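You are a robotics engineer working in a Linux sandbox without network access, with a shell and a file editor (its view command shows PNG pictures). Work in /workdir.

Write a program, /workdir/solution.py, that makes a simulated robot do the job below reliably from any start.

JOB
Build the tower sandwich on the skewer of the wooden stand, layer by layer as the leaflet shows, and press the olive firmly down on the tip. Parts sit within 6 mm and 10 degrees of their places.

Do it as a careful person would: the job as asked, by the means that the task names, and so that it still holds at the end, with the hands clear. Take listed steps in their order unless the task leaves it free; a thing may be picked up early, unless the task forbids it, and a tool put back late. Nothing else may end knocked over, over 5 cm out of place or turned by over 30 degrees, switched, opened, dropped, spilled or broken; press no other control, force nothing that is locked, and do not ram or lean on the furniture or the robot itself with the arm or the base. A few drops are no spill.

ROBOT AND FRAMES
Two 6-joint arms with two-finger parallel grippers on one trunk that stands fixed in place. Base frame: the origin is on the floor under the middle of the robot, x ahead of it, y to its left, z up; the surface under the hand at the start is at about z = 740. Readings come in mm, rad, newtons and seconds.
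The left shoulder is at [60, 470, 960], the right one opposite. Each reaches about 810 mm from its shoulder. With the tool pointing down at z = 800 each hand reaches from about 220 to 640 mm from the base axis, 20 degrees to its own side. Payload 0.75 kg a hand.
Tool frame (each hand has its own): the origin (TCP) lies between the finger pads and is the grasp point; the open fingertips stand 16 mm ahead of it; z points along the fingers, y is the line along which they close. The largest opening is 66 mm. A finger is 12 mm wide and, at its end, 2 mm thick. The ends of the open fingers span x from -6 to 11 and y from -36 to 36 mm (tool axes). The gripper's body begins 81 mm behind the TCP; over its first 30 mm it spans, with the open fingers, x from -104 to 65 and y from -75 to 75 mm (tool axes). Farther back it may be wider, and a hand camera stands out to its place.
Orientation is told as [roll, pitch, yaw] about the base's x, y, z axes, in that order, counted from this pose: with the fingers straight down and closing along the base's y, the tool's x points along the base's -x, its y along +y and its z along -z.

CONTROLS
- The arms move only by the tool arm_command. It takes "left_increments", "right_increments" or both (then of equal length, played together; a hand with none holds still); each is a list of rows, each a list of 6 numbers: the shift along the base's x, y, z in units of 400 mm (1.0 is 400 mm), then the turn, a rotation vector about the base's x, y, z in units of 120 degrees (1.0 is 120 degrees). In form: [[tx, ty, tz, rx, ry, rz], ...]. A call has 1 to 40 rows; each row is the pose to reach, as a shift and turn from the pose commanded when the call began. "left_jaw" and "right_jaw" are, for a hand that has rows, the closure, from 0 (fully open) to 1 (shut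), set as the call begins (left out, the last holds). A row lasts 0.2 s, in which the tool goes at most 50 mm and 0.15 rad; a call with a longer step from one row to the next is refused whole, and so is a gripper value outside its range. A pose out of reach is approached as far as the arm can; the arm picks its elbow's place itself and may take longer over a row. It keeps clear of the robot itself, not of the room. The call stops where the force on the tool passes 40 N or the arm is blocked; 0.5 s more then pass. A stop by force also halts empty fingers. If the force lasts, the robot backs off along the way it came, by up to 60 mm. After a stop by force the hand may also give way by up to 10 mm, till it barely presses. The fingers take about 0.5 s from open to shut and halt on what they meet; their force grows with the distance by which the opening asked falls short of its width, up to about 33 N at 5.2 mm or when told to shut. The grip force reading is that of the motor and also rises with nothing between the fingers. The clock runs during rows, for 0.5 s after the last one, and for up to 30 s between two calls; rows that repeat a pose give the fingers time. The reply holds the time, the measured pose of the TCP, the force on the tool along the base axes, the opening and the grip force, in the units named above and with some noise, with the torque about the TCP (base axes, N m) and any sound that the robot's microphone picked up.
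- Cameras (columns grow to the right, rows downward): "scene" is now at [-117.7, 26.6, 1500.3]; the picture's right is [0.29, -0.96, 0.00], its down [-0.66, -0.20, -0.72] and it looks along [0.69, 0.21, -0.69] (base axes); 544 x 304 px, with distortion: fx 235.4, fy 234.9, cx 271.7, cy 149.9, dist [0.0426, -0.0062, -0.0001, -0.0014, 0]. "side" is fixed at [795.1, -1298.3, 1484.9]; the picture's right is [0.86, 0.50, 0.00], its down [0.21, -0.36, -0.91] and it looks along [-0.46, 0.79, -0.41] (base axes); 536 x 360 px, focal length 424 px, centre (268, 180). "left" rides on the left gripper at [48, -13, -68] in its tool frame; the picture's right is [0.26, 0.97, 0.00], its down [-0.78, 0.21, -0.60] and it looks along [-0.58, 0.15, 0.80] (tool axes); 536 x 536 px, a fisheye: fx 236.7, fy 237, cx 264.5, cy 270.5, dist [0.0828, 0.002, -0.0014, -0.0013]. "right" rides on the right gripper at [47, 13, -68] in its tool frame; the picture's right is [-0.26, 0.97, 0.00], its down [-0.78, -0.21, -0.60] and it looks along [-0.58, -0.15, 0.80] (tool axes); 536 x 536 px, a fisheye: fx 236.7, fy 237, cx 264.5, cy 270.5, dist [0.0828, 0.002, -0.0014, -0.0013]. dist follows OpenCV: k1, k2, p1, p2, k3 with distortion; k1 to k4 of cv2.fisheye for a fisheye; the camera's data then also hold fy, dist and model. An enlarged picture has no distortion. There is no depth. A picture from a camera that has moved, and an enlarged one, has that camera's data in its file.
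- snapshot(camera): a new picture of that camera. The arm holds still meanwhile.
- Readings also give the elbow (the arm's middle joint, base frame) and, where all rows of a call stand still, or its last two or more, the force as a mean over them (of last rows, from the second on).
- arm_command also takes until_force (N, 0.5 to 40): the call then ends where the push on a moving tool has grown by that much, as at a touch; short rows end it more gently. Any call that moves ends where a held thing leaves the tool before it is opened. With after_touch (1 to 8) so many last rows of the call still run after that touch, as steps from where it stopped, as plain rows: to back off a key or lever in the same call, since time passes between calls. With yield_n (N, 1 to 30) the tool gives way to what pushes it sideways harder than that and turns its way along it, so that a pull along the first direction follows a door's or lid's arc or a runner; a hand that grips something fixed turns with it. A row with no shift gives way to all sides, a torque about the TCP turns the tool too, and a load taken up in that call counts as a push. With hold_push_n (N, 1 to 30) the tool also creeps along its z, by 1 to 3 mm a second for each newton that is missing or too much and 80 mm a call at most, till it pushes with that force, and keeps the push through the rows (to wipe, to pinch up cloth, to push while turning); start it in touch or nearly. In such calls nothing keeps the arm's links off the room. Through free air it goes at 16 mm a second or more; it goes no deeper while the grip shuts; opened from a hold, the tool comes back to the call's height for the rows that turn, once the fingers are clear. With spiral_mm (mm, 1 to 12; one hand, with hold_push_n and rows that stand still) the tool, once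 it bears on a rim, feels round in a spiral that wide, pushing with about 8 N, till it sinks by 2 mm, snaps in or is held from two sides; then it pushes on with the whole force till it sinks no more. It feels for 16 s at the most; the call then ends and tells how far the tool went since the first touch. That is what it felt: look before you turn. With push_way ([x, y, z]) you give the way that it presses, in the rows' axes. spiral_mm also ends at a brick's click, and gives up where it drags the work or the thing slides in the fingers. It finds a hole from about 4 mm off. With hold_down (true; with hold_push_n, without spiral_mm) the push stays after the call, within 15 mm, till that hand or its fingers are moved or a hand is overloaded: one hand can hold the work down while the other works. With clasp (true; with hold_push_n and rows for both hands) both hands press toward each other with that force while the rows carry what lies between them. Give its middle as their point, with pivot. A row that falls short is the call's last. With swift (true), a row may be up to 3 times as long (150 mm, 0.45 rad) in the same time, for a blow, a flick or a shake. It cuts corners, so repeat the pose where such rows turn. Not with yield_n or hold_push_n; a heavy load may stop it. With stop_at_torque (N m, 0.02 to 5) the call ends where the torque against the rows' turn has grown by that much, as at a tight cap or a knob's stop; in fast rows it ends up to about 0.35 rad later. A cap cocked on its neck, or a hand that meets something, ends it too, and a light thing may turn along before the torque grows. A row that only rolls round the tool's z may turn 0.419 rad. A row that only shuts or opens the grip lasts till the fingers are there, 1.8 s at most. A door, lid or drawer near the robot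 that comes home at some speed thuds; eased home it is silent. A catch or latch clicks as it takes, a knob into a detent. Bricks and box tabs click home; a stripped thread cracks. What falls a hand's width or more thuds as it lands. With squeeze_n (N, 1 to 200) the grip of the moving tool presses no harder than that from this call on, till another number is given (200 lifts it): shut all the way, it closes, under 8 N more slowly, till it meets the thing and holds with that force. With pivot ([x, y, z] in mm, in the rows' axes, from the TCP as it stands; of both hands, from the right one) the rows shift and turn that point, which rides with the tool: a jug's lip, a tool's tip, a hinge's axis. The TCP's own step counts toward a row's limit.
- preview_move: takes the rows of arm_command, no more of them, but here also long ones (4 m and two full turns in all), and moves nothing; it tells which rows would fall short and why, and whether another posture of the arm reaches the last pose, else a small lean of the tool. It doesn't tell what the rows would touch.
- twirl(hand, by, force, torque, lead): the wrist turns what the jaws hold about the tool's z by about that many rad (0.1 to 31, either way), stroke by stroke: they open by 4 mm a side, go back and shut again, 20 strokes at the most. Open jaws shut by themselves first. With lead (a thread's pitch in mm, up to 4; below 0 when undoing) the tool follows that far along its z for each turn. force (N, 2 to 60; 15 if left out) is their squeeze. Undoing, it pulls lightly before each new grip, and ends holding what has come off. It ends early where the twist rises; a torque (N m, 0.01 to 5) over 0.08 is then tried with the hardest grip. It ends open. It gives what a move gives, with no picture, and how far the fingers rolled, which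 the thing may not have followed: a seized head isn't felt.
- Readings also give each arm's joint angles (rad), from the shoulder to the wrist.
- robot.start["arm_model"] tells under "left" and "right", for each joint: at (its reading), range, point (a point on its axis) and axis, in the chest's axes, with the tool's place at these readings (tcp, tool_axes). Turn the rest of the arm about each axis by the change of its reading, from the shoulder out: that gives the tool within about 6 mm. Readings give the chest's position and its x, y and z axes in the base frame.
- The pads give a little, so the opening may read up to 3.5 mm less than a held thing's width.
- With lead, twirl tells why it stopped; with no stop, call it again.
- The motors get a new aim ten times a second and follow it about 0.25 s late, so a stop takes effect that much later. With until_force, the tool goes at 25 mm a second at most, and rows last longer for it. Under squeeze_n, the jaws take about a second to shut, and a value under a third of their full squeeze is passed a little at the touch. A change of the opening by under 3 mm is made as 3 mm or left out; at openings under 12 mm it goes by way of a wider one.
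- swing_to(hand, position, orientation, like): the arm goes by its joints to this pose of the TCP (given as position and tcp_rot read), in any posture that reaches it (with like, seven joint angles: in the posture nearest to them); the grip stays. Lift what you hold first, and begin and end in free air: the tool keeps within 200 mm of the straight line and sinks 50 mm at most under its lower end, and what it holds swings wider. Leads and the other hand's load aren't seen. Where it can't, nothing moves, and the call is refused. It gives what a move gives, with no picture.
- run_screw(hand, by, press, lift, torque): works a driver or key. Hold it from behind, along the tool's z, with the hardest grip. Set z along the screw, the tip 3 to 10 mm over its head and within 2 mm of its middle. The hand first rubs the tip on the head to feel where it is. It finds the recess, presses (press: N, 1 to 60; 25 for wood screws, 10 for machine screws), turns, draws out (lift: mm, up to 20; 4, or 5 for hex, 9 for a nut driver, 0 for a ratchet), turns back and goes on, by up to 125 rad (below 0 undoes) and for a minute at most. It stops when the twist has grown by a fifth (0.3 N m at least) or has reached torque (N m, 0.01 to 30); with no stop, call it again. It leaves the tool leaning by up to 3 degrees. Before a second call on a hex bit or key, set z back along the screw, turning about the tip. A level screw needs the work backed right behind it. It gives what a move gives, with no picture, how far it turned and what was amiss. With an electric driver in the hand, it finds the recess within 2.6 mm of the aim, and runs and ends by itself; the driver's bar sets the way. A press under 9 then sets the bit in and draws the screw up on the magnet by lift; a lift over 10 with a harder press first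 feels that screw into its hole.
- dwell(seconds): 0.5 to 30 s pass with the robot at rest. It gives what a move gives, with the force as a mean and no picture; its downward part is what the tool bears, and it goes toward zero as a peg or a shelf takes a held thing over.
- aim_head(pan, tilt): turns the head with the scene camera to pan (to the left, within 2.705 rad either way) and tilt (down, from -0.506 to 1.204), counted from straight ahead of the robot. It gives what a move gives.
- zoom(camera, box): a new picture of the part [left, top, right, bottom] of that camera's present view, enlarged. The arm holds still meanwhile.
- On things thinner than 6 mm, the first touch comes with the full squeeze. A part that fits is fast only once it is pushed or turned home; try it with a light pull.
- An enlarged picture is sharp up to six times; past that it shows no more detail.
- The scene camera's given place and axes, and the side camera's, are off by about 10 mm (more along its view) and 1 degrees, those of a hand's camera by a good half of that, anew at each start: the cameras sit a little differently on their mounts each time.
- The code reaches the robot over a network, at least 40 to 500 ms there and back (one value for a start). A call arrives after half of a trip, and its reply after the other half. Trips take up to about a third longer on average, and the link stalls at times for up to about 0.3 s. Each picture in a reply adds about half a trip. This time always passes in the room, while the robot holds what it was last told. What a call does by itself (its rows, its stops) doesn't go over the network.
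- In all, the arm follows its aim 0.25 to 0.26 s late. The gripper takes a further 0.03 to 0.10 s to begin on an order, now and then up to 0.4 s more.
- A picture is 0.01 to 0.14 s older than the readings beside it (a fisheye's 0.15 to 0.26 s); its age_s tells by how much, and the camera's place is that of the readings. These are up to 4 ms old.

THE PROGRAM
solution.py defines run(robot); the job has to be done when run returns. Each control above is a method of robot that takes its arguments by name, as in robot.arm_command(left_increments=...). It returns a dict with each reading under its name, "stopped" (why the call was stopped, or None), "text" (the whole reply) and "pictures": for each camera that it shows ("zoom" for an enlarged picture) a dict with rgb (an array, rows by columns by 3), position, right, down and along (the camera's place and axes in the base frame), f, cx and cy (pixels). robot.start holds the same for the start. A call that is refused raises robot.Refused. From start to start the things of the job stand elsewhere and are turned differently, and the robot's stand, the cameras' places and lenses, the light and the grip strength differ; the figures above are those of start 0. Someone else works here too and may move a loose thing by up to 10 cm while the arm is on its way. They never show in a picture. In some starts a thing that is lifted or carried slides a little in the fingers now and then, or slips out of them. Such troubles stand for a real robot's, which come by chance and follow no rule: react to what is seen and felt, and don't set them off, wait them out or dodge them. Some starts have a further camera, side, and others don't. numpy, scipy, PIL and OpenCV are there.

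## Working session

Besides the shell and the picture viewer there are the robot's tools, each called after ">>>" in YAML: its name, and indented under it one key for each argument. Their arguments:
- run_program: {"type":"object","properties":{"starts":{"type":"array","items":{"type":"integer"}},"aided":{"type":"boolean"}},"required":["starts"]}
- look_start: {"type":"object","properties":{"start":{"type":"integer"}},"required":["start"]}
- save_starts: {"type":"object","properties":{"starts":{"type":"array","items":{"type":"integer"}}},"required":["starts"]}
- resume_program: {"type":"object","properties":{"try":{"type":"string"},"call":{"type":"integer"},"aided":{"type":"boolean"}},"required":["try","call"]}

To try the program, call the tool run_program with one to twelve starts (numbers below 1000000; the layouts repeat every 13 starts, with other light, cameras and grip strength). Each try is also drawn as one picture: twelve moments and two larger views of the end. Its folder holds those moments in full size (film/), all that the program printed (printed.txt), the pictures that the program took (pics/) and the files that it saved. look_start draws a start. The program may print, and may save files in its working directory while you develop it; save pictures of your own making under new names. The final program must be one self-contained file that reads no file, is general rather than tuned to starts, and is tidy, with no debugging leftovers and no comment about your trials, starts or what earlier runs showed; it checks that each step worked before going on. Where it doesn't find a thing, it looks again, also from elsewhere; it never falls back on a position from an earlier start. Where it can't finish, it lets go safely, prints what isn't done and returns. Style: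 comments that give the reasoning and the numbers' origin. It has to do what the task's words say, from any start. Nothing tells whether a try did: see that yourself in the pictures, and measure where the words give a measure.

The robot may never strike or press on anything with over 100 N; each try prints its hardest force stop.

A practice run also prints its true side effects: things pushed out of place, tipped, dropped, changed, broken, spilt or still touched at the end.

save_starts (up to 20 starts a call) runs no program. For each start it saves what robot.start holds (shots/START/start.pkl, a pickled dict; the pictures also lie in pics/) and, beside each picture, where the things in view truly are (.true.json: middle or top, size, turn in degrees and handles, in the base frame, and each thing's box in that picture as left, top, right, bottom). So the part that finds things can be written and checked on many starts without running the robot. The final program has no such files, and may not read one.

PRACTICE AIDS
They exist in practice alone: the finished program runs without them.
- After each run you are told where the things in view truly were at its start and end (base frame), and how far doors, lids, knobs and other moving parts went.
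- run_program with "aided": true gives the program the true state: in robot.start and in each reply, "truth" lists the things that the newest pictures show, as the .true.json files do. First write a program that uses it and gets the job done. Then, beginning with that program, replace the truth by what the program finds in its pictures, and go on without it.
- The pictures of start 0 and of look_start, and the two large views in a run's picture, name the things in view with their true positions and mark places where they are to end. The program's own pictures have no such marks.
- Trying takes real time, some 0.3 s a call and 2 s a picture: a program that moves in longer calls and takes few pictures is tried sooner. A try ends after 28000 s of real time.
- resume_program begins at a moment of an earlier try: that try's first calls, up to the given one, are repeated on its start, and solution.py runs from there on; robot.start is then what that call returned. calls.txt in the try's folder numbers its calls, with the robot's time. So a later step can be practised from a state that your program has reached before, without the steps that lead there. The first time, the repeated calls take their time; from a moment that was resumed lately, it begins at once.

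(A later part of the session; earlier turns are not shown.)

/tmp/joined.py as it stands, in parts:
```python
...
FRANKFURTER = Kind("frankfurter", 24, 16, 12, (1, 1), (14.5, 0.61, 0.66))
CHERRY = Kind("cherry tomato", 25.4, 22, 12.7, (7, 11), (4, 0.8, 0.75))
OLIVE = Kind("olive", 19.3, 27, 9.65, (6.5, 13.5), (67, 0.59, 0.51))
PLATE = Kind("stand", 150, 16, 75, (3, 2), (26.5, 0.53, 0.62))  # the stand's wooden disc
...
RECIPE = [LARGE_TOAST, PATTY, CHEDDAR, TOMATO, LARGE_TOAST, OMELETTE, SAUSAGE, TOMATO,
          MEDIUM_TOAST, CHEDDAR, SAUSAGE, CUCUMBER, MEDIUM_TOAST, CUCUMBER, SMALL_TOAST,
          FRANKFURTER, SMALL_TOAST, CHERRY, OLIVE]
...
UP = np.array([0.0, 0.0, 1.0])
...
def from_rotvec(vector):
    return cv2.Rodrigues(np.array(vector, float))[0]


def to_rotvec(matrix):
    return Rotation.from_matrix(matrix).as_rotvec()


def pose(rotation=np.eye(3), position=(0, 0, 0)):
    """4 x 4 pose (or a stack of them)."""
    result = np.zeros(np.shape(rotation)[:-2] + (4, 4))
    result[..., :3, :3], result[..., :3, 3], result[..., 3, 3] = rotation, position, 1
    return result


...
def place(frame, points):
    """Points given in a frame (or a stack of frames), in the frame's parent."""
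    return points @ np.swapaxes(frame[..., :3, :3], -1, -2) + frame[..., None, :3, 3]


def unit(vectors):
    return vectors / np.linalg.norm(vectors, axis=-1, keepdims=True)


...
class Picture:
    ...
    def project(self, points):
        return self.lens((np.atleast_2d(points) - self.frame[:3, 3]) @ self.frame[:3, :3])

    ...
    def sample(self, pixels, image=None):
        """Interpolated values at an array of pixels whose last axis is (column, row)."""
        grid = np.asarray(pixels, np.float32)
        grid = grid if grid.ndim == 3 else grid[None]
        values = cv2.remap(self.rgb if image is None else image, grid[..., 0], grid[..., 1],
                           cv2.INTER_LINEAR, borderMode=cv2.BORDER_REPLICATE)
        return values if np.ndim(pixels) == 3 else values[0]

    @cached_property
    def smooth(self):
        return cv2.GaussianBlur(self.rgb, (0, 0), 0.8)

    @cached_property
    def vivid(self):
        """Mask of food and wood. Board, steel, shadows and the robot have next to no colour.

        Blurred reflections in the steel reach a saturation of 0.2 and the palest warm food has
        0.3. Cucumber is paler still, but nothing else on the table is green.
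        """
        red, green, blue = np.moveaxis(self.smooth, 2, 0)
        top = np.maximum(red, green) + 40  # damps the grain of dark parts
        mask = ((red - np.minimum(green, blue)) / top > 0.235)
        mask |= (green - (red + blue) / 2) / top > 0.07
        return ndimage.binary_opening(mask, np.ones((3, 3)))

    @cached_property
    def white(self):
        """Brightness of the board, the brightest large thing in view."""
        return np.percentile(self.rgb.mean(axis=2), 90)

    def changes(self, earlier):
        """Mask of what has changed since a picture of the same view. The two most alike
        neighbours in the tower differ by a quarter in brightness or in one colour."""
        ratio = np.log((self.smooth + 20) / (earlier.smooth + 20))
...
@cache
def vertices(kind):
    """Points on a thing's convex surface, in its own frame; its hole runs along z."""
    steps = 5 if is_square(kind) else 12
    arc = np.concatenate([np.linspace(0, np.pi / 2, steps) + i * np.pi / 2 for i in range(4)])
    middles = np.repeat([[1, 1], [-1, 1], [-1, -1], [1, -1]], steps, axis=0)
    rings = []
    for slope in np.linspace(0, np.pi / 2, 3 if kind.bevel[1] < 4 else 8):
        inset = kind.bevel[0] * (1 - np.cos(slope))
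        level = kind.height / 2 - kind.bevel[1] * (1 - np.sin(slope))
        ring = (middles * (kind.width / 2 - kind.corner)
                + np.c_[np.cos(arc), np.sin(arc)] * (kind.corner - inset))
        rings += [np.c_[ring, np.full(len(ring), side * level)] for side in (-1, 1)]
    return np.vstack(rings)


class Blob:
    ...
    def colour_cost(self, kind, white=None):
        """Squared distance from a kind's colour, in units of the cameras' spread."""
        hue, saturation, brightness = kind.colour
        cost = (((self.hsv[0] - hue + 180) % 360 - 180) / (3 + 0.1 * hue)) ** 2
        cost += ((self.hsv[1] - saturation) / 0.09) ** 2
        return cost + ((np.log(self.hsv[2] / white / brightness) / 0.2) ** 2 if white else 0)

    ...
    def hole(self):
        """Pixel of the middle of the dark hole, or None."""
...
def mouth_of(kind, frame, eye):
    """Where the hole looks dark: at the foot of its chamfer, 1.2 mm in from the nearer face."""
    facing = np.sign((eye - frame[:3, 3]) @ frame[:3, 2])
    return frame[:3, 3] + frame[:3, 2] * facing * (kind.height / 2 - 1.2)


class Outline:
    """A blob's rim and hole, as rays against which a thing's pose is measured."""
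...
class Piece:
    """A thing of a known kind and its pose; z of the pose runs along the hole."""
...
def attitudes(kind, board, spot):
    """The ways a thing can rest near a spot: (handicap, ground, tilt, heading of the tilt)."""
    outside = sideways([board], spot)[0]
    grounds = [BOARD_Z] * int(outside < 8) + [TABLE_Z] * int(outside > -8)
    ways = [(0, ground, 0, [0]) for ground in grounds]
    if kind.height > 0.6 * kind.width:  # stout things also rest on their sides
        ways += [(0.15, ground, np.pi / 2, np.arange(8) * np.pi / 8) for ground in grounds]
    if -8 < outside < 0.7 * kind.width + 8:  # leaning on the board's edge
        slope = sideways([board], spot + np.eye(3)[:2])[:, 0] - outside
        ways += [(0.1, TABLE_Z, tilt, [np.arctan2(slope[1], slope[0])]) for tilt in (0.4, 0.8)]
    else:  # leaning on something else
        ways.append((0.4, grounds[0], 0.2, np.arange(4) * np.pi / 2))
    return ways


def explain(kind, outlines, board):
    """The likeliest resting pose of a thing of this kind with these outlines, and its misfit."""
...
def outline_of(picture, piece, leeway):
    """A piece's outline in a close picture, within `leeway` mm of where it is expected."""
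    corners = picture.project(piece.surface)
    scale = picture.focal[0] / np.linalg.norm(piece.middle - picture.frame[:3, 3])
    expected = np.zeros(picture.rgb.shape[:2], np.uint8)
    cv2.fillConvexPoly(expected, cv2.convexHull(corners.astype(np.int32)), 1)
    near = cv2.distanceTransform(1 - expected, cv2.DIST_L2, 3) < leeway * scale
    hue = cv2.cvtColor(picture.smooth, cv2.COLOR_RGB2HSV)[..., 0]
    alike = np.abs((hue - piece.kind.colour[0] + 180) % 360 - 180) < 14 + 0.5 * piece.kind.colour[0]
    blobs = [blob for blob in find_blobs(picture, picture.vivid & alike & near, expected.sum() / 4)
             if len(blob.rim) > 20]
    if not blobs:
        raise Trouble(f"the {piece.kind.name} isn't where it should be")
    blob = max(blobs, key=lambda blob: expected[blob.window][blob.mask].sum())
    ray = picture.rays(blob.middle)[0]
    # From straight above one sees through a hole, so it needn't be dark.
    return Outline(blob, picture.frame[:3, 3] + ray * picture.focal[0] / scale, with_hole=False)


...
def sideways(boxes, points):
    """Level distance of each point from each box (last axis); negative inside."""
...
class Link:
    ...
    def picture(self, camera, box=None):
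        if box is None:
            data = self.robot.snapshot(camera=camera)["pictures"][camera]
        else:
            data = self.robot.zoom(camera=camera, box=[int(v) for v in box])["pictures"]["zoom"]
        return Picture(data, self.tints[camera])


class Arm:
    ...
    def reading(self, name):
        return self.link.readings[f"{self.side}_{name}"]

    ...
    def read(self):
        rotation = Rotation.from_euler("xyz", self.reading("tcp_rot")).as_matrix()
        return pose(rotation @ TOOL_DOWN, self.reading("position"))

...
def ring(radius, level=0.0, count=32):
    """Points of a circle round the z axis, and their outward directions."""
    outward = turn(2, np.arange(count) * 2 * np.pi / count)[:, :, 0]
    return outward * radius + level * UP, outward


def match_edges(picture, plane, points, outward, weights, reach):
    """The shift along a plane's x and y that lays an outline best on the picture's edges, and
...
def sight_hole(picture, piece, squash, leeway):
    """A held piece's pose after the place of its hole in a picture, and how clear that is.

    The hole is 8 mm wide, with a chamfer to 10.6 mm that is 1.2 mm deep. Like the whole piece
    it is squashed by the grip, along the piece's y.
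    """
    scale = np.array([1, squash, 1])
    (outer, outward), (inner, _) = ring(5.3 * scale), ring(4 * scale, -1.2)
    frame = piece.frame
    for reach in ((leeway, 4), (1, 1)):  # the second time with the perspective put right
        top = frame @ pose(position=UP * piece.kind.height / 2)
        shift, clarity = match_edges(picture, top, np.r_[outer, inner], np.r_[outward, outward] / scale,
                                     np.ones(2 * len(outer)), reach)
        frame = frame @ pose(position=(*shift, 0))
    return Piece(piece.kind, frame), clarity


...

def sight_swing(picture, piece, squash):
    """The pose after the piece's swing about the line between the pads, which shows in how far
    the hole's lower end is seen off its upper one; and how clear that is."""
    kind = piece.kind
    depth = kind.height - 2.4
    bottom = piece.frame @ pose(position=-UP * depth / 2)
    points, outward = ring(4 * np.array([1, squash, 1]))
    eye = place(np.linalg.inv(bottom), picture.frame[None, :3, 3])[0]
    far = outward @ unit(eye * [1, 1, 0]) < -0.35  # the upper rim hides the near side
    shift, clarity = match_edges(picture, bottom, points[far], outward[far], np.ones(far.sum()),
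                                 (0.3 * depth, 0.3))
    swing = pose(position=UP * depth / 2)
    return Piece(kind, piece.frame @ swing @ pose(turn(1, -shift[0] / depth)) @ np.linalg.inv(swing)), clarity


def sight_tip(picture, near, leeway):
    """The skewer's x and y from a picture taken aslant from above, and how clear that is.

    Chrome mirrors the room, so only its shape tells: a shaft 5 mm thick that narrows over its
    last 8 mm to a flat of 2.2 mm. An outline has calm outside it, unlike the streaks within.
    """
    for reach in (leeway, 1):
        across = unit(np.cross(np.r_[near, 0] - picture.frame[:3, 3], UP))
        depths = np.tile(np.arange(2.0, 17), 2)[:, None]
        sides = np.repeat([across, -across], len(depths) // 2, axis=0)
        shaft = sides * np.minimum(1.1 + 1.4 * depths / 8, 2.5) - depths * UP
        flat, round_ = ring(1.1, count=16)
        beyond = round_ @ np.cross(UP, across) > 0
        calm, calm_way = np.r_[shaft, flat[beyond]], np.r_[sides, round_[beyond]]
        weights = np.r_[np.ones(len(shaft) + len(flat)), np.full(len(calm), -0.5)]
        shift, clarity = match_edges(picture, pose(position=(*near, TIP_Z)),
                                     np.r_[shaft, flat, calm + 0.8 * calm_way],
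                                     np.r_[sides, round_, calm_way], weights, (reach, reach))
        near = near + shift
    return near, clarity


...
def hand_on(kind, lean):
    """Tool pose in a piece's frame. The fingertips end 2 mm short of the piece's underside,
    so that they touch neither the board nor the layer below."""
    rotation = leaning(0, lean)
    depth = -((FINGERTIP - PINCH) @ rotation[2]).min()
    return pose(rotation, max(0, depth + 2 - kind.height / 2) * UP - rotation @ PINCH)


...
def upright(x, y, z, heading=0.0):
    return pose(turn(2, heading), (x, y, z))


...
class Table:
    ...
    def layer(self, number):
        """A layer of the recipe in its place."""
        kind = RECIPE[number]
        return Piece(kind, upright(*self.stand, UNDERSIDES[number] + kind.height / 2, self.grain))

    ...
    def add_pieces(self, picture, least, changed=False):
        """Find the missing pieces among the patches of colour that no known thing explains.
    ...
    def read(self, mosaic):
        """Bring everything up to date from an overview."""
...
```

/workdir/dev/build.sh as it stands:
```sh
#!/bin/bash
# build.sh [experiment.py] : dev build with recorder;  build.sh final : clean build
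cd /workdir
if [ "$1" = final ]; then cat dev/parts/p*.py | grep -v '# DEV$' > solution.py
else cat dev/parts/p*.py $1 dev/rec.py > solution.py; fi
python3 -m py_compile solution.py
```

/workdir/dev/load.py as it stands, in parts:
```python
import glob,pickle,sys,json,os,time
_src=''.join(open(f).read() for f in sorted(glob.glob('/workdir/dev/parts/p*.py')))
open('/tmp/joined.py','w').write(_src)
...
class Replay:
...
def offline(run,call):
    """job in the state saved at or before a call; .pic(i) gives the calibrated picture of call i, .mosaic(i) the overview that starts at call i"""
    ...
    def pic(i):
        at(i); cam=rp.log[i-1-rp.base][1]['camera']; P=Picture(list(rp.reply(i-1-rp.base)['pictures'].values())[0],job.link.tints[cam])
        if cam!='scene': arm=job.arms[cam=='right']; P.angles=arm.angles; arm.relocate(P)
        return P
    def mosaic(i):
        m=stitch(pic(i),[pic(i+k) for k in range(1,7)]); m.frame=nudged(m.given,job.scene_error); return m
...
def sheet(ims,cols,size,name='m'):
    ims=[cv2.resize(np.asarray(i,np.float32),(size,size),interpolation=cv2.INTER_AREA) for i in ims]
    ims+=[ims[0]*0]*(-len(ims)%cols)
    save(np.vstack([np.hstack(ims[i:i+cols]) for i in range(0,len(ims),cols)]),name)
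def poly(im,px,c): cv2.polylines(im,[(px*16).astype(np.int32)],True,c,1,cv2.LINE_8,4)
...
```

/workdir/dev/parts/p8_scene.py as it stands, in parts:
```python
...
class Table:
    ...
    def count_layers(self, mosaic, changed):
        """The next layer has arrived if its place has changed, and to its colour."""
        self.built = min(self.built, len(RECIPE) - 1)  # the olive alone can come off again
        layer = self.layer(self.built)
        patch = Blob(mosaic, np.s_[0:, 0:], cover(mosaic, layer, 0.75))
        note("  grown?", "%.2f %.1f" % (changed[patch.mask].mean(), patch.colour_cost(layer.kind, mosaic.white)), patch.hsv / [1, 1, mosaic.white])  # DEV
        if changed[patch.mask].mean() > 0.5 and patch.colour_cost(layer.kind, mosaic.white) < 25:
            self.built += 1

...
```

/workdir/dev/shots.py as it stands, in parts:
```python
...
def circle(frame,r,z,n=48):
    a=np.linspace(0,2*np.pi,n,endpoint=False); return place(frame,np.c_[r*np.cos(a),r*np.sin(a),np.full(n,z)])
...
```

View /workdir/dev/out/m.png

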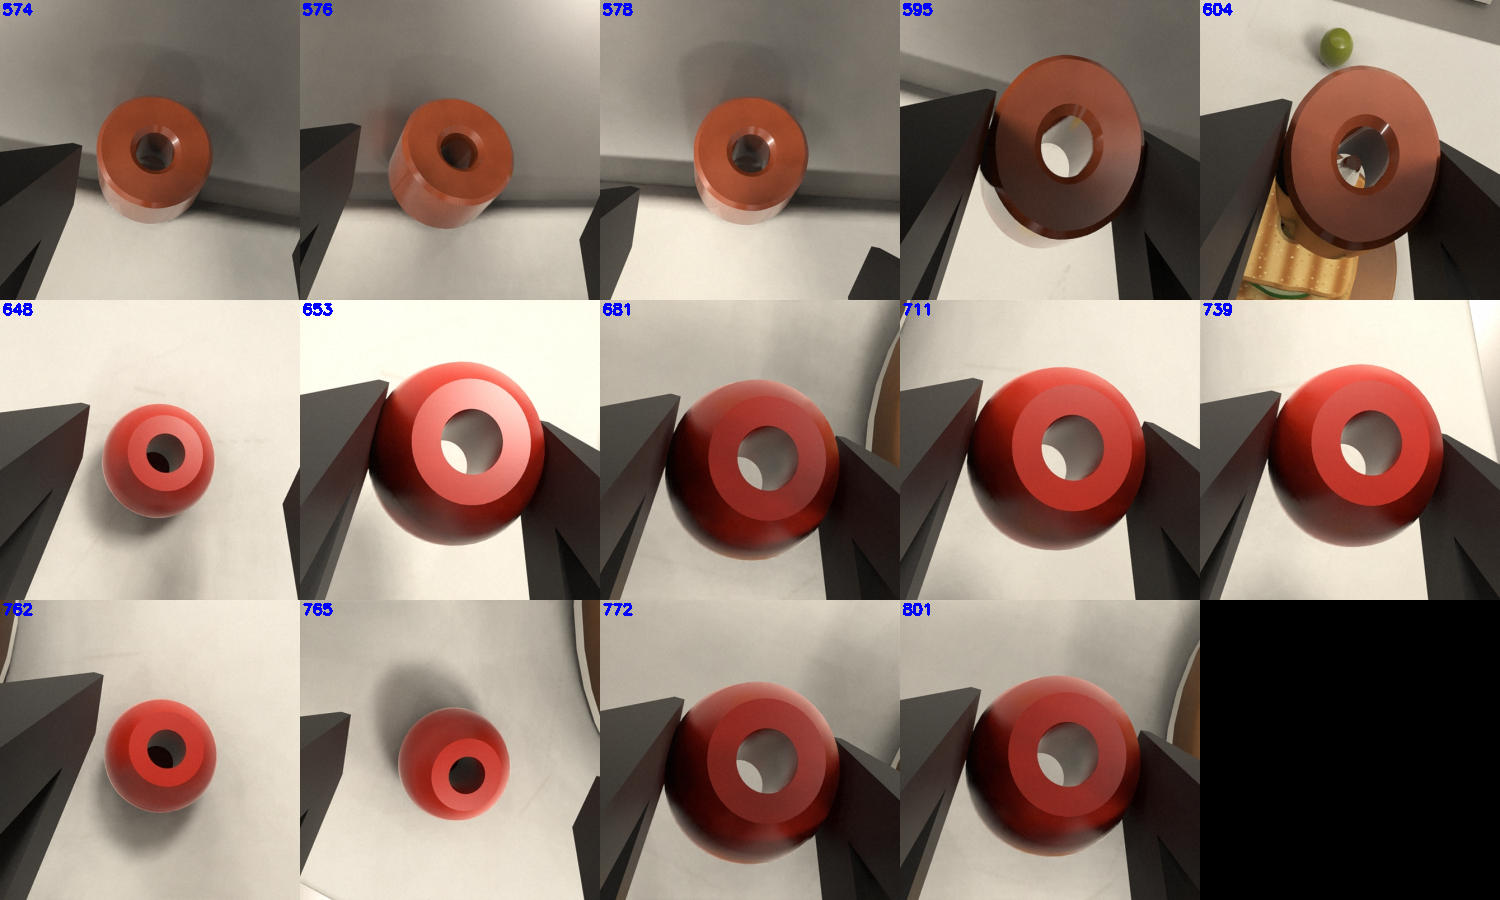

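View /workdir/runs/016_start3/film.png

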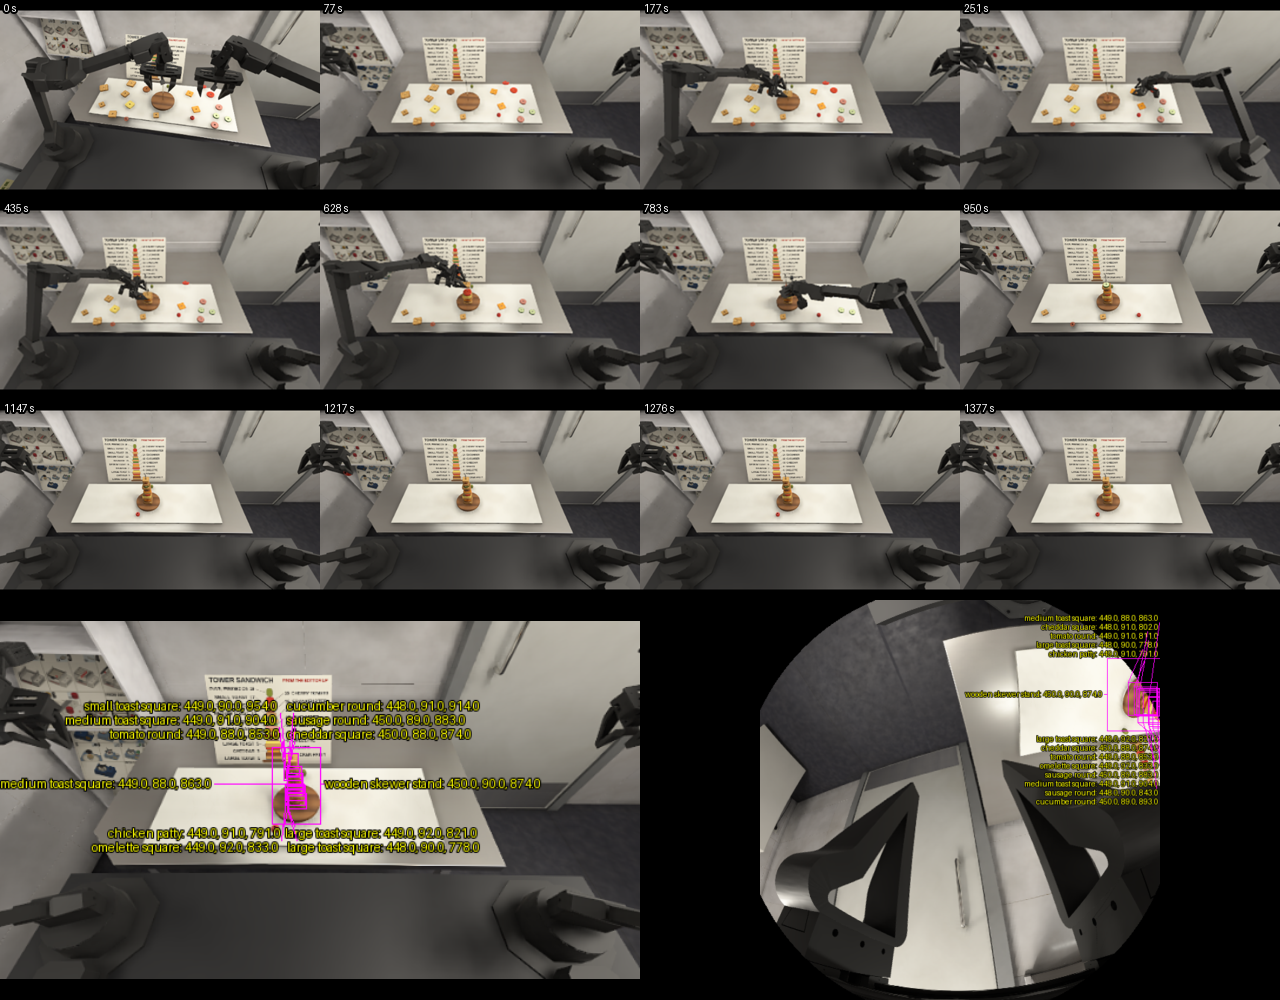

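```bash
cd /workdir; cat > dev/sub.py <<'EOF'
import glob
def sub(p,a,b):
    p=(glob.glob('/workdir/dev/parts/'+p+'*.py') or ['/workdir/dev/'+p])[0]; s=open(p).read(); assert s.count(a)==1,(p,a,s.count(a)); open(p,'w').write(s.replace(a,b))
def between(p,a,b,new):
    p=(glob.glob('/workdir/dev/parts/'+p+'*.py') or ['/workdir/dev/'+p])[0]; s=open(p).read(); assert s.count(a)==1,(p,a,s.count(a)); i=s.index(a); j=s.index(b,i) if b else len(s); open(p,'w').write(s[:i]+new+s[j:])
EOF
python3 - <<'EOF'
exec(open('/workdir/dev/sub.py').read())
sub('p0','25.4, 22, 12.7, (7, 11)','25.4, 22, 12.7, (4.7, 11)')
sub('p0','19.3, 27, 9.65, (6.5, 13.5)','19.3, 27, 9.65, (3.7, 13.5)')
sub('p3','''@cache
def vertices''','''def is_stout(kind):
    """Whether a thing can also lie on its side."""
    return kind.height > 0.6 * kind.width


def chamfer_of(kind):
    """Depth of the chamfer at the ends of a thing's hole."""
    return 0 if kind is CHERRY else 1.2


@cache
def vertices''')
sub('p3','''    for slope in np.linspace(0, np.pi / 2, 3 if kind.bevel[1] < 4 else 8):
        inset = kind.bevel[0] * (1 - np.cos(slope))
        level = kind.height / 2 - kind.bevel[1] * (1 - np.sin(slope))
''','''    # Cherry tomato and olive are ellipsoids whose ends are cut off.
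    slopes = np.linspace(0, 0.9, 6) if kind in (CHERRY, OLIVE) else np.linspace(0, np.pi / 2, 3)
    for slope in slopes:
        inset = kind.bevel[0] * (1 - np.cos(slope)) / (1 - np.cos(slopes[-1]))
        level = kind.height / 2 - kind.bevel[1] * (1 - np.sin(slope) / np.sin(slopes[-1]))
''')
sub('p3','''at the foot of its chamfer, 1.2 mm in from the nearer face."""''','''at the foot of the nearer chamfer."""''')
sub('p3','(kind.height / 2 - 1.2)','(kind.height / 2 - chamfer_of(kind))')
sub('p3','if kind.height > 0.6 * kind.width:  # stout things also rest on their sides','if is_stout(kind):')
sub('p3','''    # From straight above one sees through a hole, so it needn't be dark.
    return Outline(blob, picture.frame[:3, 3] + ray * picture.focal[0] / scale, with_hole=False)''','''    # From straight above one sees through the hole of a flat piece, so it needn't be dark.
    return Outline(blob, picture.frame[:3, 3] + ray * picture.focal[0] / scale, is_stout(piece.kind))''')
sub('p6','''    The hole is 8 mm wide, with a chamfer to 10.6 mm that is 1.2 mm deep. Like the whole piece
    it is squashed by the grip, along the piece's y.
    """
    scale = np.array([1, squash, 1])
    (outer, outward), (inner, _) = ring(5.3 * scale), ring(4 * scale, -1.2)
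''','''    The hole is 8 mm wide and ringed by a chamfer of 10.6 mm, or by the rim of the cherry tomato's
    flat of 16 mm. Like the whole piece it is squashed by the grip, along the piece's y.
    """
    scale, chamfer = np.array([1, squash, 1]), chamfer_of(piece.kind)
    (outer, outward), (inner, _) = ring((5.3 if chamfer else 8) * scale), ring(4 * scale, -chamfer)
''')
between('p6','def sight_swing','def sight_tip','''def sight_swing(picture, piece, squash):
    """The pose after the piece's swing between the pads, which shows in how far the hole's lower
    end is seen off its upper one; and how clear that is. Only a ball can also swing sideways."""
    kind = piece.kind
    depth = kind.height - 2 * chamfer_of(kind)
    bottom = piece.frame @ pose(position=-UP * depth / 2)
    points, outward = ring(4 * np.array([1, squash, 1]))
    eye = place(np.linalg.inv(bottom), picture.frame[None, :3, 3])[0]
    far = outward @ unit(eye * [1, 1, 0]) < -0.35  # the upper rim hides the near side
    shift, clarity = match_edges(picture, bottom, points[far], outward[far], np.ones(far.sum()),
                                 (0.3 * depth, 0.15 * depth if kind is CHERRY else 0.3))
    mouth = pose(position=UP * depth / 2)
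    swing = pose(from_rotvec(np.array([shift[1] * (kind is CHERRY), -shift[0], 0]) / depth))
    return Piece(kind, piece.frame @ mouth @ swing @ np.linalg.inv(mouth)), clarity


''')
EOF
cat > dev/t19.py <<'EOF'
exec(open('/workdir/dev/load.py').read())
ims=[]
for c in (653,681,711,739,772,801):
    job=offline('016_start3',c); arm=job.arms[0]; P=job.pic(c); P.frame=np.linalg.inv(arm.tool)@P.frame
    held=Piece(CHERRY,np.linalg.inv(hand_on(CHERRY,-0.7))); sq=min((arm.reading('width')+1)/25.4,1)
    f,cl=sight_hole(P,held,sq,11); s,su=sight_swing(P,f,sq)
    print(c,(np.linalg.inv(held.frame)@f.frame)[:3,3],'%.2f'%cl,np.degrees(to_rotvec((np.linalg.inv(held.frame)@s.frame)[:3,:3])),'%.2f'%su)
    im=P.rgb.copy()
    for r,z in ((4,11),(8,11),(4,-11)): poly(im,P.project(place(s.frame,ring(r*np.array([1,sq,1]),z)[0])),(0,255,0))
    px=P.project(place(s.frame,vertices(CHERRY)*[1,sq,1])); poly(im,cv2.convexHull(px.astype(np.float32))[:,0],(0,0,255)); ims.append(im)
for cs,kind in (((574,576,578,588,590),FRANKFURTER),((648,),CHERRY),((762,765,767),CHERRY)):
    job=offline('016_start3',cs[0]); T=job.table; m=T.view
    mc={574:566,648:640,762:754}[cs[0]]; m=job.mosaic(mc); T.pieces=[p for p in T.pieces if p.kind is not kind]; T.built=15 if kind is FRANKFURTER else 17; T.add_pieces(m,200)
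    piece=[p for p in T.pieces if p.kind is kind][0]; print('overview',piece.middle,piece.axis)
    o=Outline(piece.blob,piece.middle); o.noise*=2; outs=[o]
    for c in cs:
        P=job.pic(c); o=outline_of(P,piece,12); outs.insert(0,o)
        f,mis=explain(kind,[o],T.board); f2,mis2=explain(kind,[o,outs[-1]],T.board); f3,mis3=explain(kind,outs,T.board)
        print(c,f[:3,3]-piece.middle,f[:3,2],'%.2f'%mis,'|',f2[:3,3]-piece.middle,f2[:3,2],'%.2f'%mis2,'|',f3[:3,3]-piece.middle,f3[:3,2],'%.2f'%mis3)
        im=P.rgb.copy(); poly(im,cv2.convexHull(P.project(place(f3,vertices(kind))).astype(np.float32))[:,0],(0,0,255))
        for q in P.project(o.eye+np.c_[np.r_[o.points,[o.hole]],np.full(len(o.points)+1,o.range)]@o.axes.T): cv2.circle(im,tuple(q.astype(int)),2,(0,255,0),-1)
        ims.append(im)
sheet(ims,5,300)
EOF
python3 dev/t19.py
```

```text
653 [ 0.6  -0.05  0.  ] 0.72 [ 0.78  1.17 -0.  ] 0.68
681 [-0.3   0.85 -0.  ] 0.63 [ 0.39  0.78 -0.  ] 0.71
711 [1.5  0.85 0.  ] 0.67 [-0.39  0.78  0.  ] 0.68
739 [-0.75  0.55 -0.  ] 0.65 [ 0.78  1.17 -0.  ] 0.65
772 [-0.6   0.85 -0.  ] 0.60 [ 0.78  0.78 -0.  ] 0.70
801 [-0.    0.55  0.  ] 0.67 [ 1.17  0.78 -0.  ] 0.75
  found frankfurter at (288, 288, 753) tilt 0.61
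overview [287.73 288.48 753.04] [-0.57  0.06  0.82]
574 [-1.19  0.79 -1.5 ] [-0.31 -0.22  0.92] 0.70 | [-0.47  0.1  -0.83] [-0.45 -0.06  0.89] 0.84 | [-0.47  0.1  -0.83] [-0.45 -0.06  0.89] 0.84
576 [ 0.07 -0.17  0.66] [-0.66  0.01  0.75] 0.76 | [ 0.08 -0.14  0.54] [-0.64  0.01  0.77] 0.61 | [ 0.04 -0.18  0.33] [-0.6  0.   0.8] 0.85
578 [-0.95  1.22 -1.08] [-0.32 -0.29  0.9 ] 0.74 | [ 0.01  0.24 -0.51] [-0.49 -0.07  0.87] 0.88 | [-0.29  0.07 -0.89] [-0.43 -0.04  0.9 ] 1.09
588 [-1.71 -0.13 -2.88] [-0.18 -0.12  0.98] 1.21 | [-0.37 -0.14  0.09] [-0.57 -0.04  0.82] 0.99 | [-0.37 -0.22 -0.48] [-0.47  0.01  0.88] 1.14
590 [-1.25  0.52 -2.5 ] [-0.24  0.09  0.97] 0.93 | [-0.62  0.23 -0.8 ] [-0.46  0.07  0.89] 0.92 | [-0.64 -0.06 -1.11] [-0.4  -0.03  0.92] 1.27
  found cherry tomato at (347, -96, 763) tilt 0.00
overview [347.15 -96.43 762.98] [-0.  0.  1.]
648 [-0.19  0.03  0.32] [ 0. -0.  1.] 0.45 | [-0.2   0.01  0.31] [ 0. -0.  1.] 0.26 | [-0.2   0.01  0.31] [ 0. -0.  1.] 0.26
  found cherry tomato at (348, 149, 763) tilt 0.00
overview [348.24 149.5  762.98] [-0. -0.  1.]
762 [-0.05  0.43  0.31] [ 0. -0.  1.] 0.43 | [-0.14  0.29  0.19] [ 0. -0.  1.] 0.30 | [-0.14  0.29  0.19] [ 0. -0.  1.] 0.30
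765 [ 0.17 -0.09  0.25] [ 0. -0.  1.] 0.57 | [ 0.13 -0.07  0.17] [ 0. -0.  1.] 0.36 | [0.02 0.17 0.35] [ 0. -0.  1.] 0.46
767 [0.42 0.39 0.23] [ 0. -0.  1.] 0.27 | [0.41 0.24 0.08] [ 0. -0.  1.] 0.23 | [0.19 0.26 0.28] [ 0. -0.  1.] 0.49
```

View /workdir/dev/out/m.png

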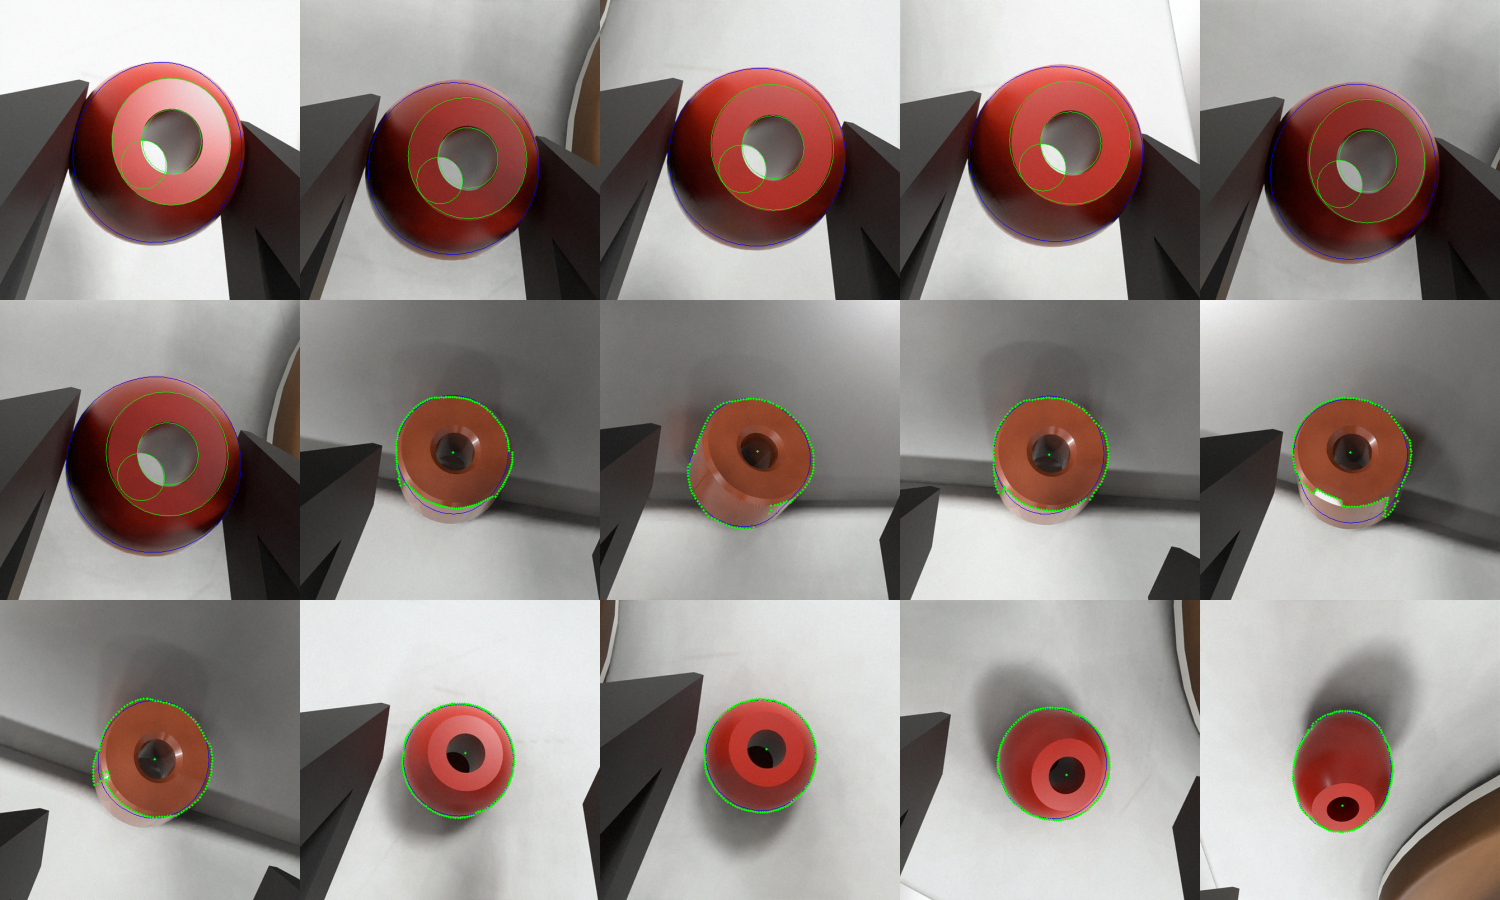

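```bash
cd /workdir; python3 - <<'EOF'
exec(open('/workdir/dev/sub.py').read())
sub('p0','25.4, 22, 12.7, (4.7, 11)','26, 22, 13, (5, 11)')
between('p2','''    @cached_property
    def vivid''','''    @cached_property
    def white''','''    @cached_property
    def tinge(self):
        """How coloured each pixel is: over 1 for food and wood, next to 0 for board, steel,
        shadows and the robot.

        Blurred reflections in the steel reach a saturation of 0.2 and the palest warm food has
        0.3. Cucumber is paler still, but nothing else on the table is green.
        """
        red, green, blue = np.moveaxis(self.smooth, 2, 0)
        top = np.maximum(red, green) + 40  # damps the grain of dark parts
        return np.maximum((red - np.minimum(green, blue)) / 0.235,
                          (green - (red + blue) / 2) / 0.07) / top

    @cached_property
    def vivid(self):
        return ndimage.binary_opening(self.tinge > 1, np.ones((3, 3)))

''')
sub('p3','''    hue = cv2.cvtColor(picture.smooth, cv2.COLOR_RGB2HSV)[..., 0]
''','''    hue, _, value = cv2.split(cv2.cvtColor(picture.smooth, cv2.COLOR_RGB2HSV))
    # Glossy sides mirror the board, and are then pale but bright.
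    pale = ndimage.binary_opening((picture.tinge > PALE) & (value > BRIGHT * picture.white), np.ones((7, 7)))
''')
sub('p3','picture.vivid & alike & near','(picture.vivid | pale) & alike & near')
EOF
cat > dev/locs.py <<'EOF'
# yields (call, picture, expected piece, job) for each locate picture of a run
import re
def locs(run):
    kinds={k.name:k for k in RECIPE}; last=None
    for l in open(f'/workdir/runs/{run}/log.txt'):
        m=re.match(r' *(\d+) LAYER \d+ (.*) at \((.*)\)',l)
        if m: last=(int(m[1]),kinds[m[2]],np.array(eval(m[3])))
        m=re.match(r' *(\d+)   locate',l)
        if m:
            c=int(m[1]); job=offline(run,c); T=job.table
            near=[p for p in T.pieces if p.kind is last[1] and np.linalg.norm(p.middle-last[2])<4]
            piece=near[0] if near else Piece(last[1],upright(*last[2]))
            yield c,job.pic(c),piece,job
EOF
cat > dev/t20.py <<'EOF'
exec(open('/workdir/dev/load.py').read()); exec(open('/workdir/dev/locs.py').read())
ims=[]
for c,P,piece,job in locs('016_start3'):
    if c>680: break
    out=[]
    for PALE,BRIGHT in ((9,1),(0.55,0.6),(0.4,0.6),(0.3,0.6)):
        o=outline_of(P,piece,12); f,mis=explain(piece.kind,[o],job.table.board)
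        out.append('%s %.2f %.2f'%(np.round(f[:3,3]-piece.middle,1),np.arccos(abs(f[2,2])),mis))
        if PALE==0.4:
            im=P.rgb.copy(); poly(im,cv2.convexHull(P.project(place(f,vertices(piece.kind))).astype(np.float32))[:,0],(0,0,255))
            for q in P.project(o.eye+np.c_[o.points,np.full(len(o.points),o.range)]@o.axes.T): cv2.circle(im,tuple(q.astype(int)),2,(0,255,0),-1)
            ims.append(im)
    print(c,piece.kind.name[:8],' | '.join(out))
sheet(ims,7,220)
EOF
python3 dev/t20.py
```

```text
72 large to [-0.2 -0.3 -0. ] 0.00 0.35 | [-0.2 -0.3  0. ] 0.00 0.36 | [-0.2 -0.3  0. ] 0.00 0.35 | [-0.2 -0.3 -0. ] 0.00 0.35
103 chicken  [0.6 0.6 0.1] 0.00 0.38 | [0.6 0.6 0.1] 0.00 0.38 | [0.6 0.6 0.1] 0.00 0.38 | [0.6 0.6 0.1] 0.00 0.38
135 cheddar [ 0.6 -0.1 -0.4] 0.00 0.39 | [ 0.5 -0.2 -0.3] 0.00 0.42 | [ 0.5 -0.3 -0.2] 0.00 0.94 | [ 0.6 -0.4 -0.3] 0.00 0.51
157 cheddar [ 0.1 -1.2 -2.6] 0.09 1.05 | [ 0.1 -1.2 -2.7] 0.09 1.08 | [ 0.1 -1.2 -2.7] 0.09 1.10 | [ 0.1 -1.2 -2.7] 0.09 1.09
188 tomato [0.6 0.1 0.1] 0.00 0.48 | [0.6 0.  0.1] 0.00 0.47 | [0.7 0.  0.1] 0.00 0.48 | [0.7 0.  0.1] 0.00 0.48
217 large to [0.8 0.1 0.1] 0.00 0.54 | [0.8 0.1 0.2] 0.00 0.56 | [0.8 0.1 0.2] 0.00 0.56 | [0.8 0.1 0.1] 0.00 0.57
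250 omelette [ 0.1  0.2 -0.1] 0.00 0.49 | [ 0.1  0.2 -0.1] 0.00 0.50 | [ 0.1  0.2 -0.1] 0.00 0.47 | [ 0.1  0.2 -0.1] 0.00 0.50
279 sausage [-0.3 -0.3 -0.2] 0.00 0.71 | [-0.3 -0.3 -0.2] 0.00 0.71 | [-0.3 -0.3 -0.2] 0.00 0.71 | [-0.3 -0.3 -0.2] 0.00 0.71
311 tomato [0.6 0.4 2.8] 0.53 0.81 | [-0.  -0.2  1.1] 0.44 0.60 | [-0.1 -0.2  1.1] 0.44 0.55 | [-0.1 -0.2  1.1] 0.44 0.56
342 medium t [ 0.6  0.1 -0.1] 0.00 0.46 | [ 0.6  0.1 -0.1] 0.00 0.47 | [ 0.6  0.1 -0.1] 0.00 0.48 | [ 0.6  0.1 -0.1] 0.00 0.45
371 cheddar [ 0.5 -0.5 -0.4] 0.00 0.49 | [ 0.5 -0.5 -0.4] 0.00 0.50 | [ 0.5 -0.6 -0.4] 0.00 0.56 | [ 0.5 -0.6 -0.4] 0.00 0.56
393 cheddar [ 0.5 -0.8 -1.8] 0.06 1.02 | [ 0.7 -1.2 -2.4] 0.10 1.09 | [ 0.7 -1.2 -2.5] 0.10 1.06 | [ 0.7 -0.8 -2.1] 0.07 1.13
423 sausage [-0.3 -0.1 -0.2] 0.00 0.51 | [-0.2 -0.1 -0.1] 0.00 0.43 | [-0.2 -0.1 -0.1] 0.00 0.41 | [-0.2 -0.1 -0.1] 0.00 0.43
454 cucumber [ 0.  -0.4 -0.1] 0.00 1.06 | [ 0.  -0.4 -0.1] 0.00 1.06 | [ 0.  -0.4 -0.1] 0.00 1.06 | [ 0.  -0.4 -0.1] 0.00 1.06
485 medium t [ 0.2  0.1 -0.2] 0.00 0.79 | [ 0.2  0.1 -0.2] 0.00 0.81 | [ 0.2  0.1 -0.2] 0.00 0.78 | [ 0.2  0.1 -0.2] 0.00 0.78
515 cucumber [-0.1 -0.2 -0.2] 0.00 0.98 | [-0.1 -0.2 -0.2] 0.00 0.98 | [-0.1 -0.2 -0.2] 0.00 0.98 | [-0.1 -0.2 -0.2] 0.00 0.98
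546 small to [-0.   0.4 -0.2] 0.00 0.66 | [-0.   0.3 -0.2] 0.00 0.60 | [ 0.   0.3 -0.2] 0.00 0.61 | [ 0.   0.3 -0.2] 0.00 0.62
574 frankfur [-1.2  0.8 -1.5] 0.39 0.70 | [ 0.1 -0.2  0.5] 0.70 0.79 | [ 0.2 -0.1  0.6] 0.73 0.52 | [ 0.2 -0.1  0.6] 0.74 0.54
576 frankfur [ 0.  -0.2  0.7] 0.72 0.76 | [ 0.1 -0.2  0.7] 0.72 0.67 | [ 0.  -0.2  0.8] 0.75 0.62 | [ 0.1 -0.2  0.8] 0.75 0.64
578 frankfur [-1.   1.2 -1.1] 0.45 0.74 | [ 0.3 -0.1  0.4] 0.69 0.91 | [ 0.4 -0.   0.5] 0.72 0.64 | [ 0.4 -0.   0.6] 0.74 0.65
588 frankfur [-0.8 -0.4 -1.4] 0.21 1.21 | [ 0.7 -0.4  2.2] 0.74 0.56 | [ 0.7 -0.4  2.2] 0.75 0.57 | [ 0.7 -0.4  2.2] 0.75 0.59
590 frankfur [-0.4  0.3 -1. ] 0.26 0.94 | [ 1.  -0.2  2. ] 0.70 0.86 | [ 1.  -0.2  2. ] 0.70 0.77 | [ 0.9 -0.5  2.1] 0.72 0.62
620 small to [-0.4 -0.2 -0.1] 0.00 0.62 | [-0.3 -0.2 -0.1] 0.00 0.63 | [-0.4 -0.2 -0.1] 0.00 0.62 | [-0.4 -0.2 -0.1] 0.00 0.61
648 cherry t [-0.4  0.1  0. ] 0.00 0.09 | [-0.4  0.1  0. ] 0.00 0.09 | [-0.4  0.1  0. ] 0.00 0.08 | [-0.4  0.1  0. ] 0.00 0.08
676 cherry t [ 1.  -0.9 -0.1] 0.00 0.07 | [ 0.9 -0.9 -0.1] 0.00 0.07 | [ 0.9 -0.9 -0.1] 0.00 0.06 | [ 1.  -0.9 -0.1] 0.00 0.06
```

View /workdir/dev/out/m.png

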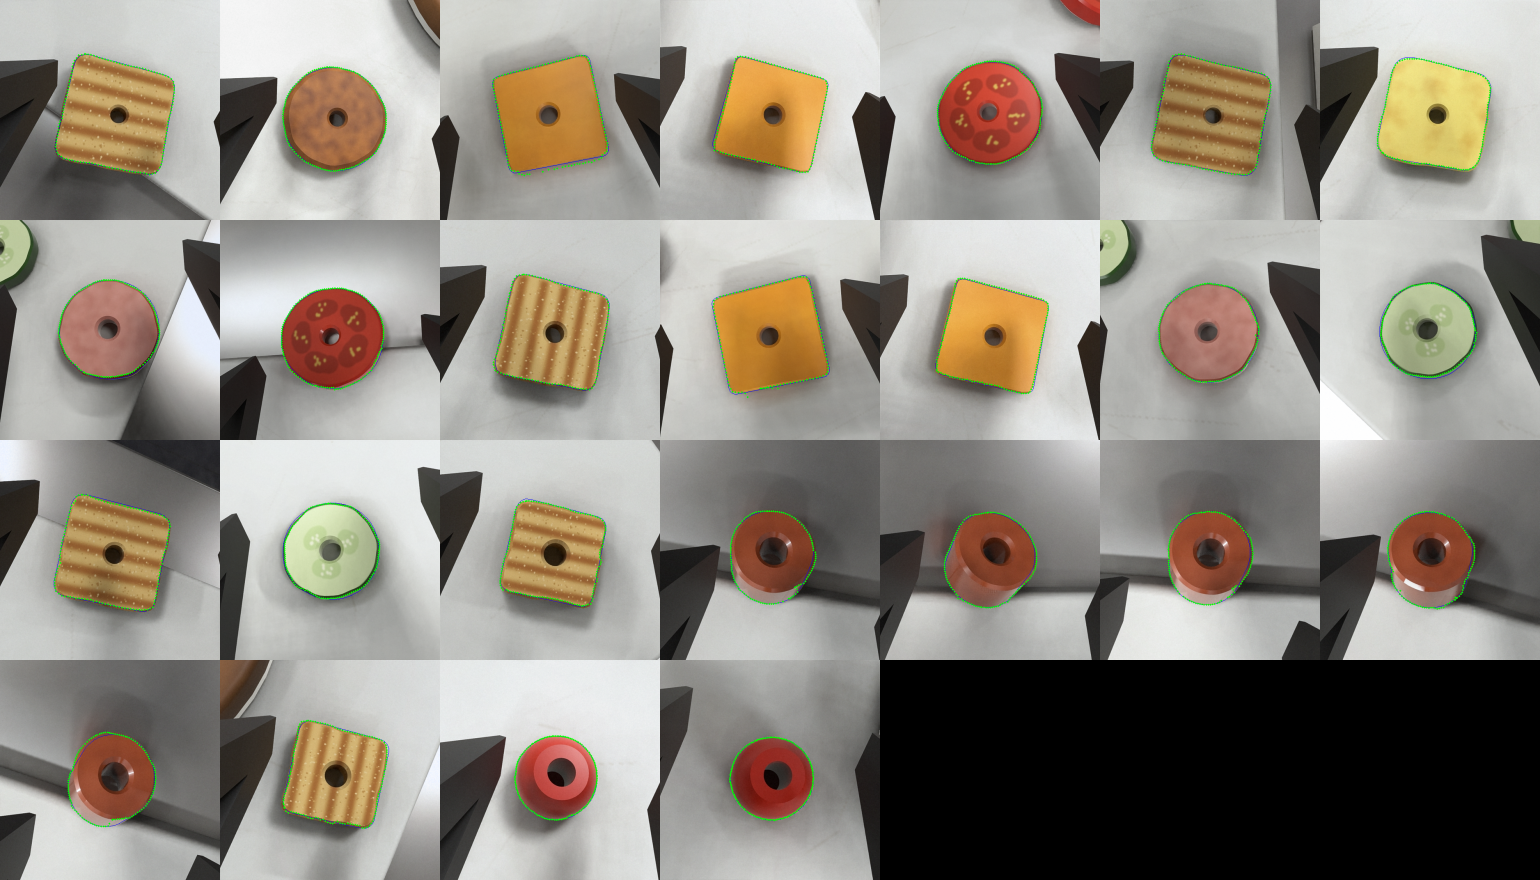

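```bash
cd /workdir; python3 - <<'EOF'
exec(open('/workdir/dev/sub.py').read())
sub('p3','''    pale = ndimage.binary_opening((picture.tinge > PALE) & (value > BRIGHT * picture.white), np.ones((7, 7)))
''','''    pale = (picture.tinge > 0.5) & (value > 0.6 * picture.white)
    pale = ndimage.binary_opening(pale, np.ones((7, 7)))
''')
sub('p8','changed[patch.mask].mean() > 0.5 and patch.colour_cost(layer.kind, mosaic.white) < 25','changed[patch.mask].mean() > 0.6 and patch.colour_cost(layer.kind, mosaic.white) < 15')
EOF
dev/build.sh; cat > dev/brief.sh <<'EOF'
#!/bin/bash
# brief.sh run : the unusual lines of a log
awk '
/LAYER/ {print; next}
/Trouble|Error|stopped|short|heard|found|PRESS|press|agreeing|set down/ {print; next}
/ held / {s=$0; gsub(/[\[\]]/," ",s); split(s,a," "); if (a[3]^2+a[4]^2>6 || a[5]<0.55 || a[7]^2>25) print; next}
/ tip / {s=$0; gsub(/[\[\]]/," ",s); split(s,a," "); if (a[3]^2+a[4]^2>3 || a[5]<0.48) print; next}
/ locate | both / {s=$0; gsub(/[\[\]]/," ",s); split(s,a," "); if (a[3]^2+a[4]^2+a[5]^2>9 || a[9]>1.2) print; next}
/ through | down / {s=$0; gsub(/[\[\]]/," ",s); split(s,a," "); if (a[3]^2+a[4]^2>5 || a[5]^2>20) print; next}
/grown/ {if (($3>0.1 && $3<0.85) || ($3>0.6 && $4>4)) print; next}
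/table/ {if ($0 !~ /\[\]/) print; next}
' /workdir/runs/$1*/log.txt | cut -c1-170 | if [ "$2" = -l ]; then cat; else awk '/LAYER/ && !/RELAY/ {last=$0; next} {if (last) print last; last=""; print}'; fi
EOF
chmod +x dev/brief.sh
```

```text
(no output)
```

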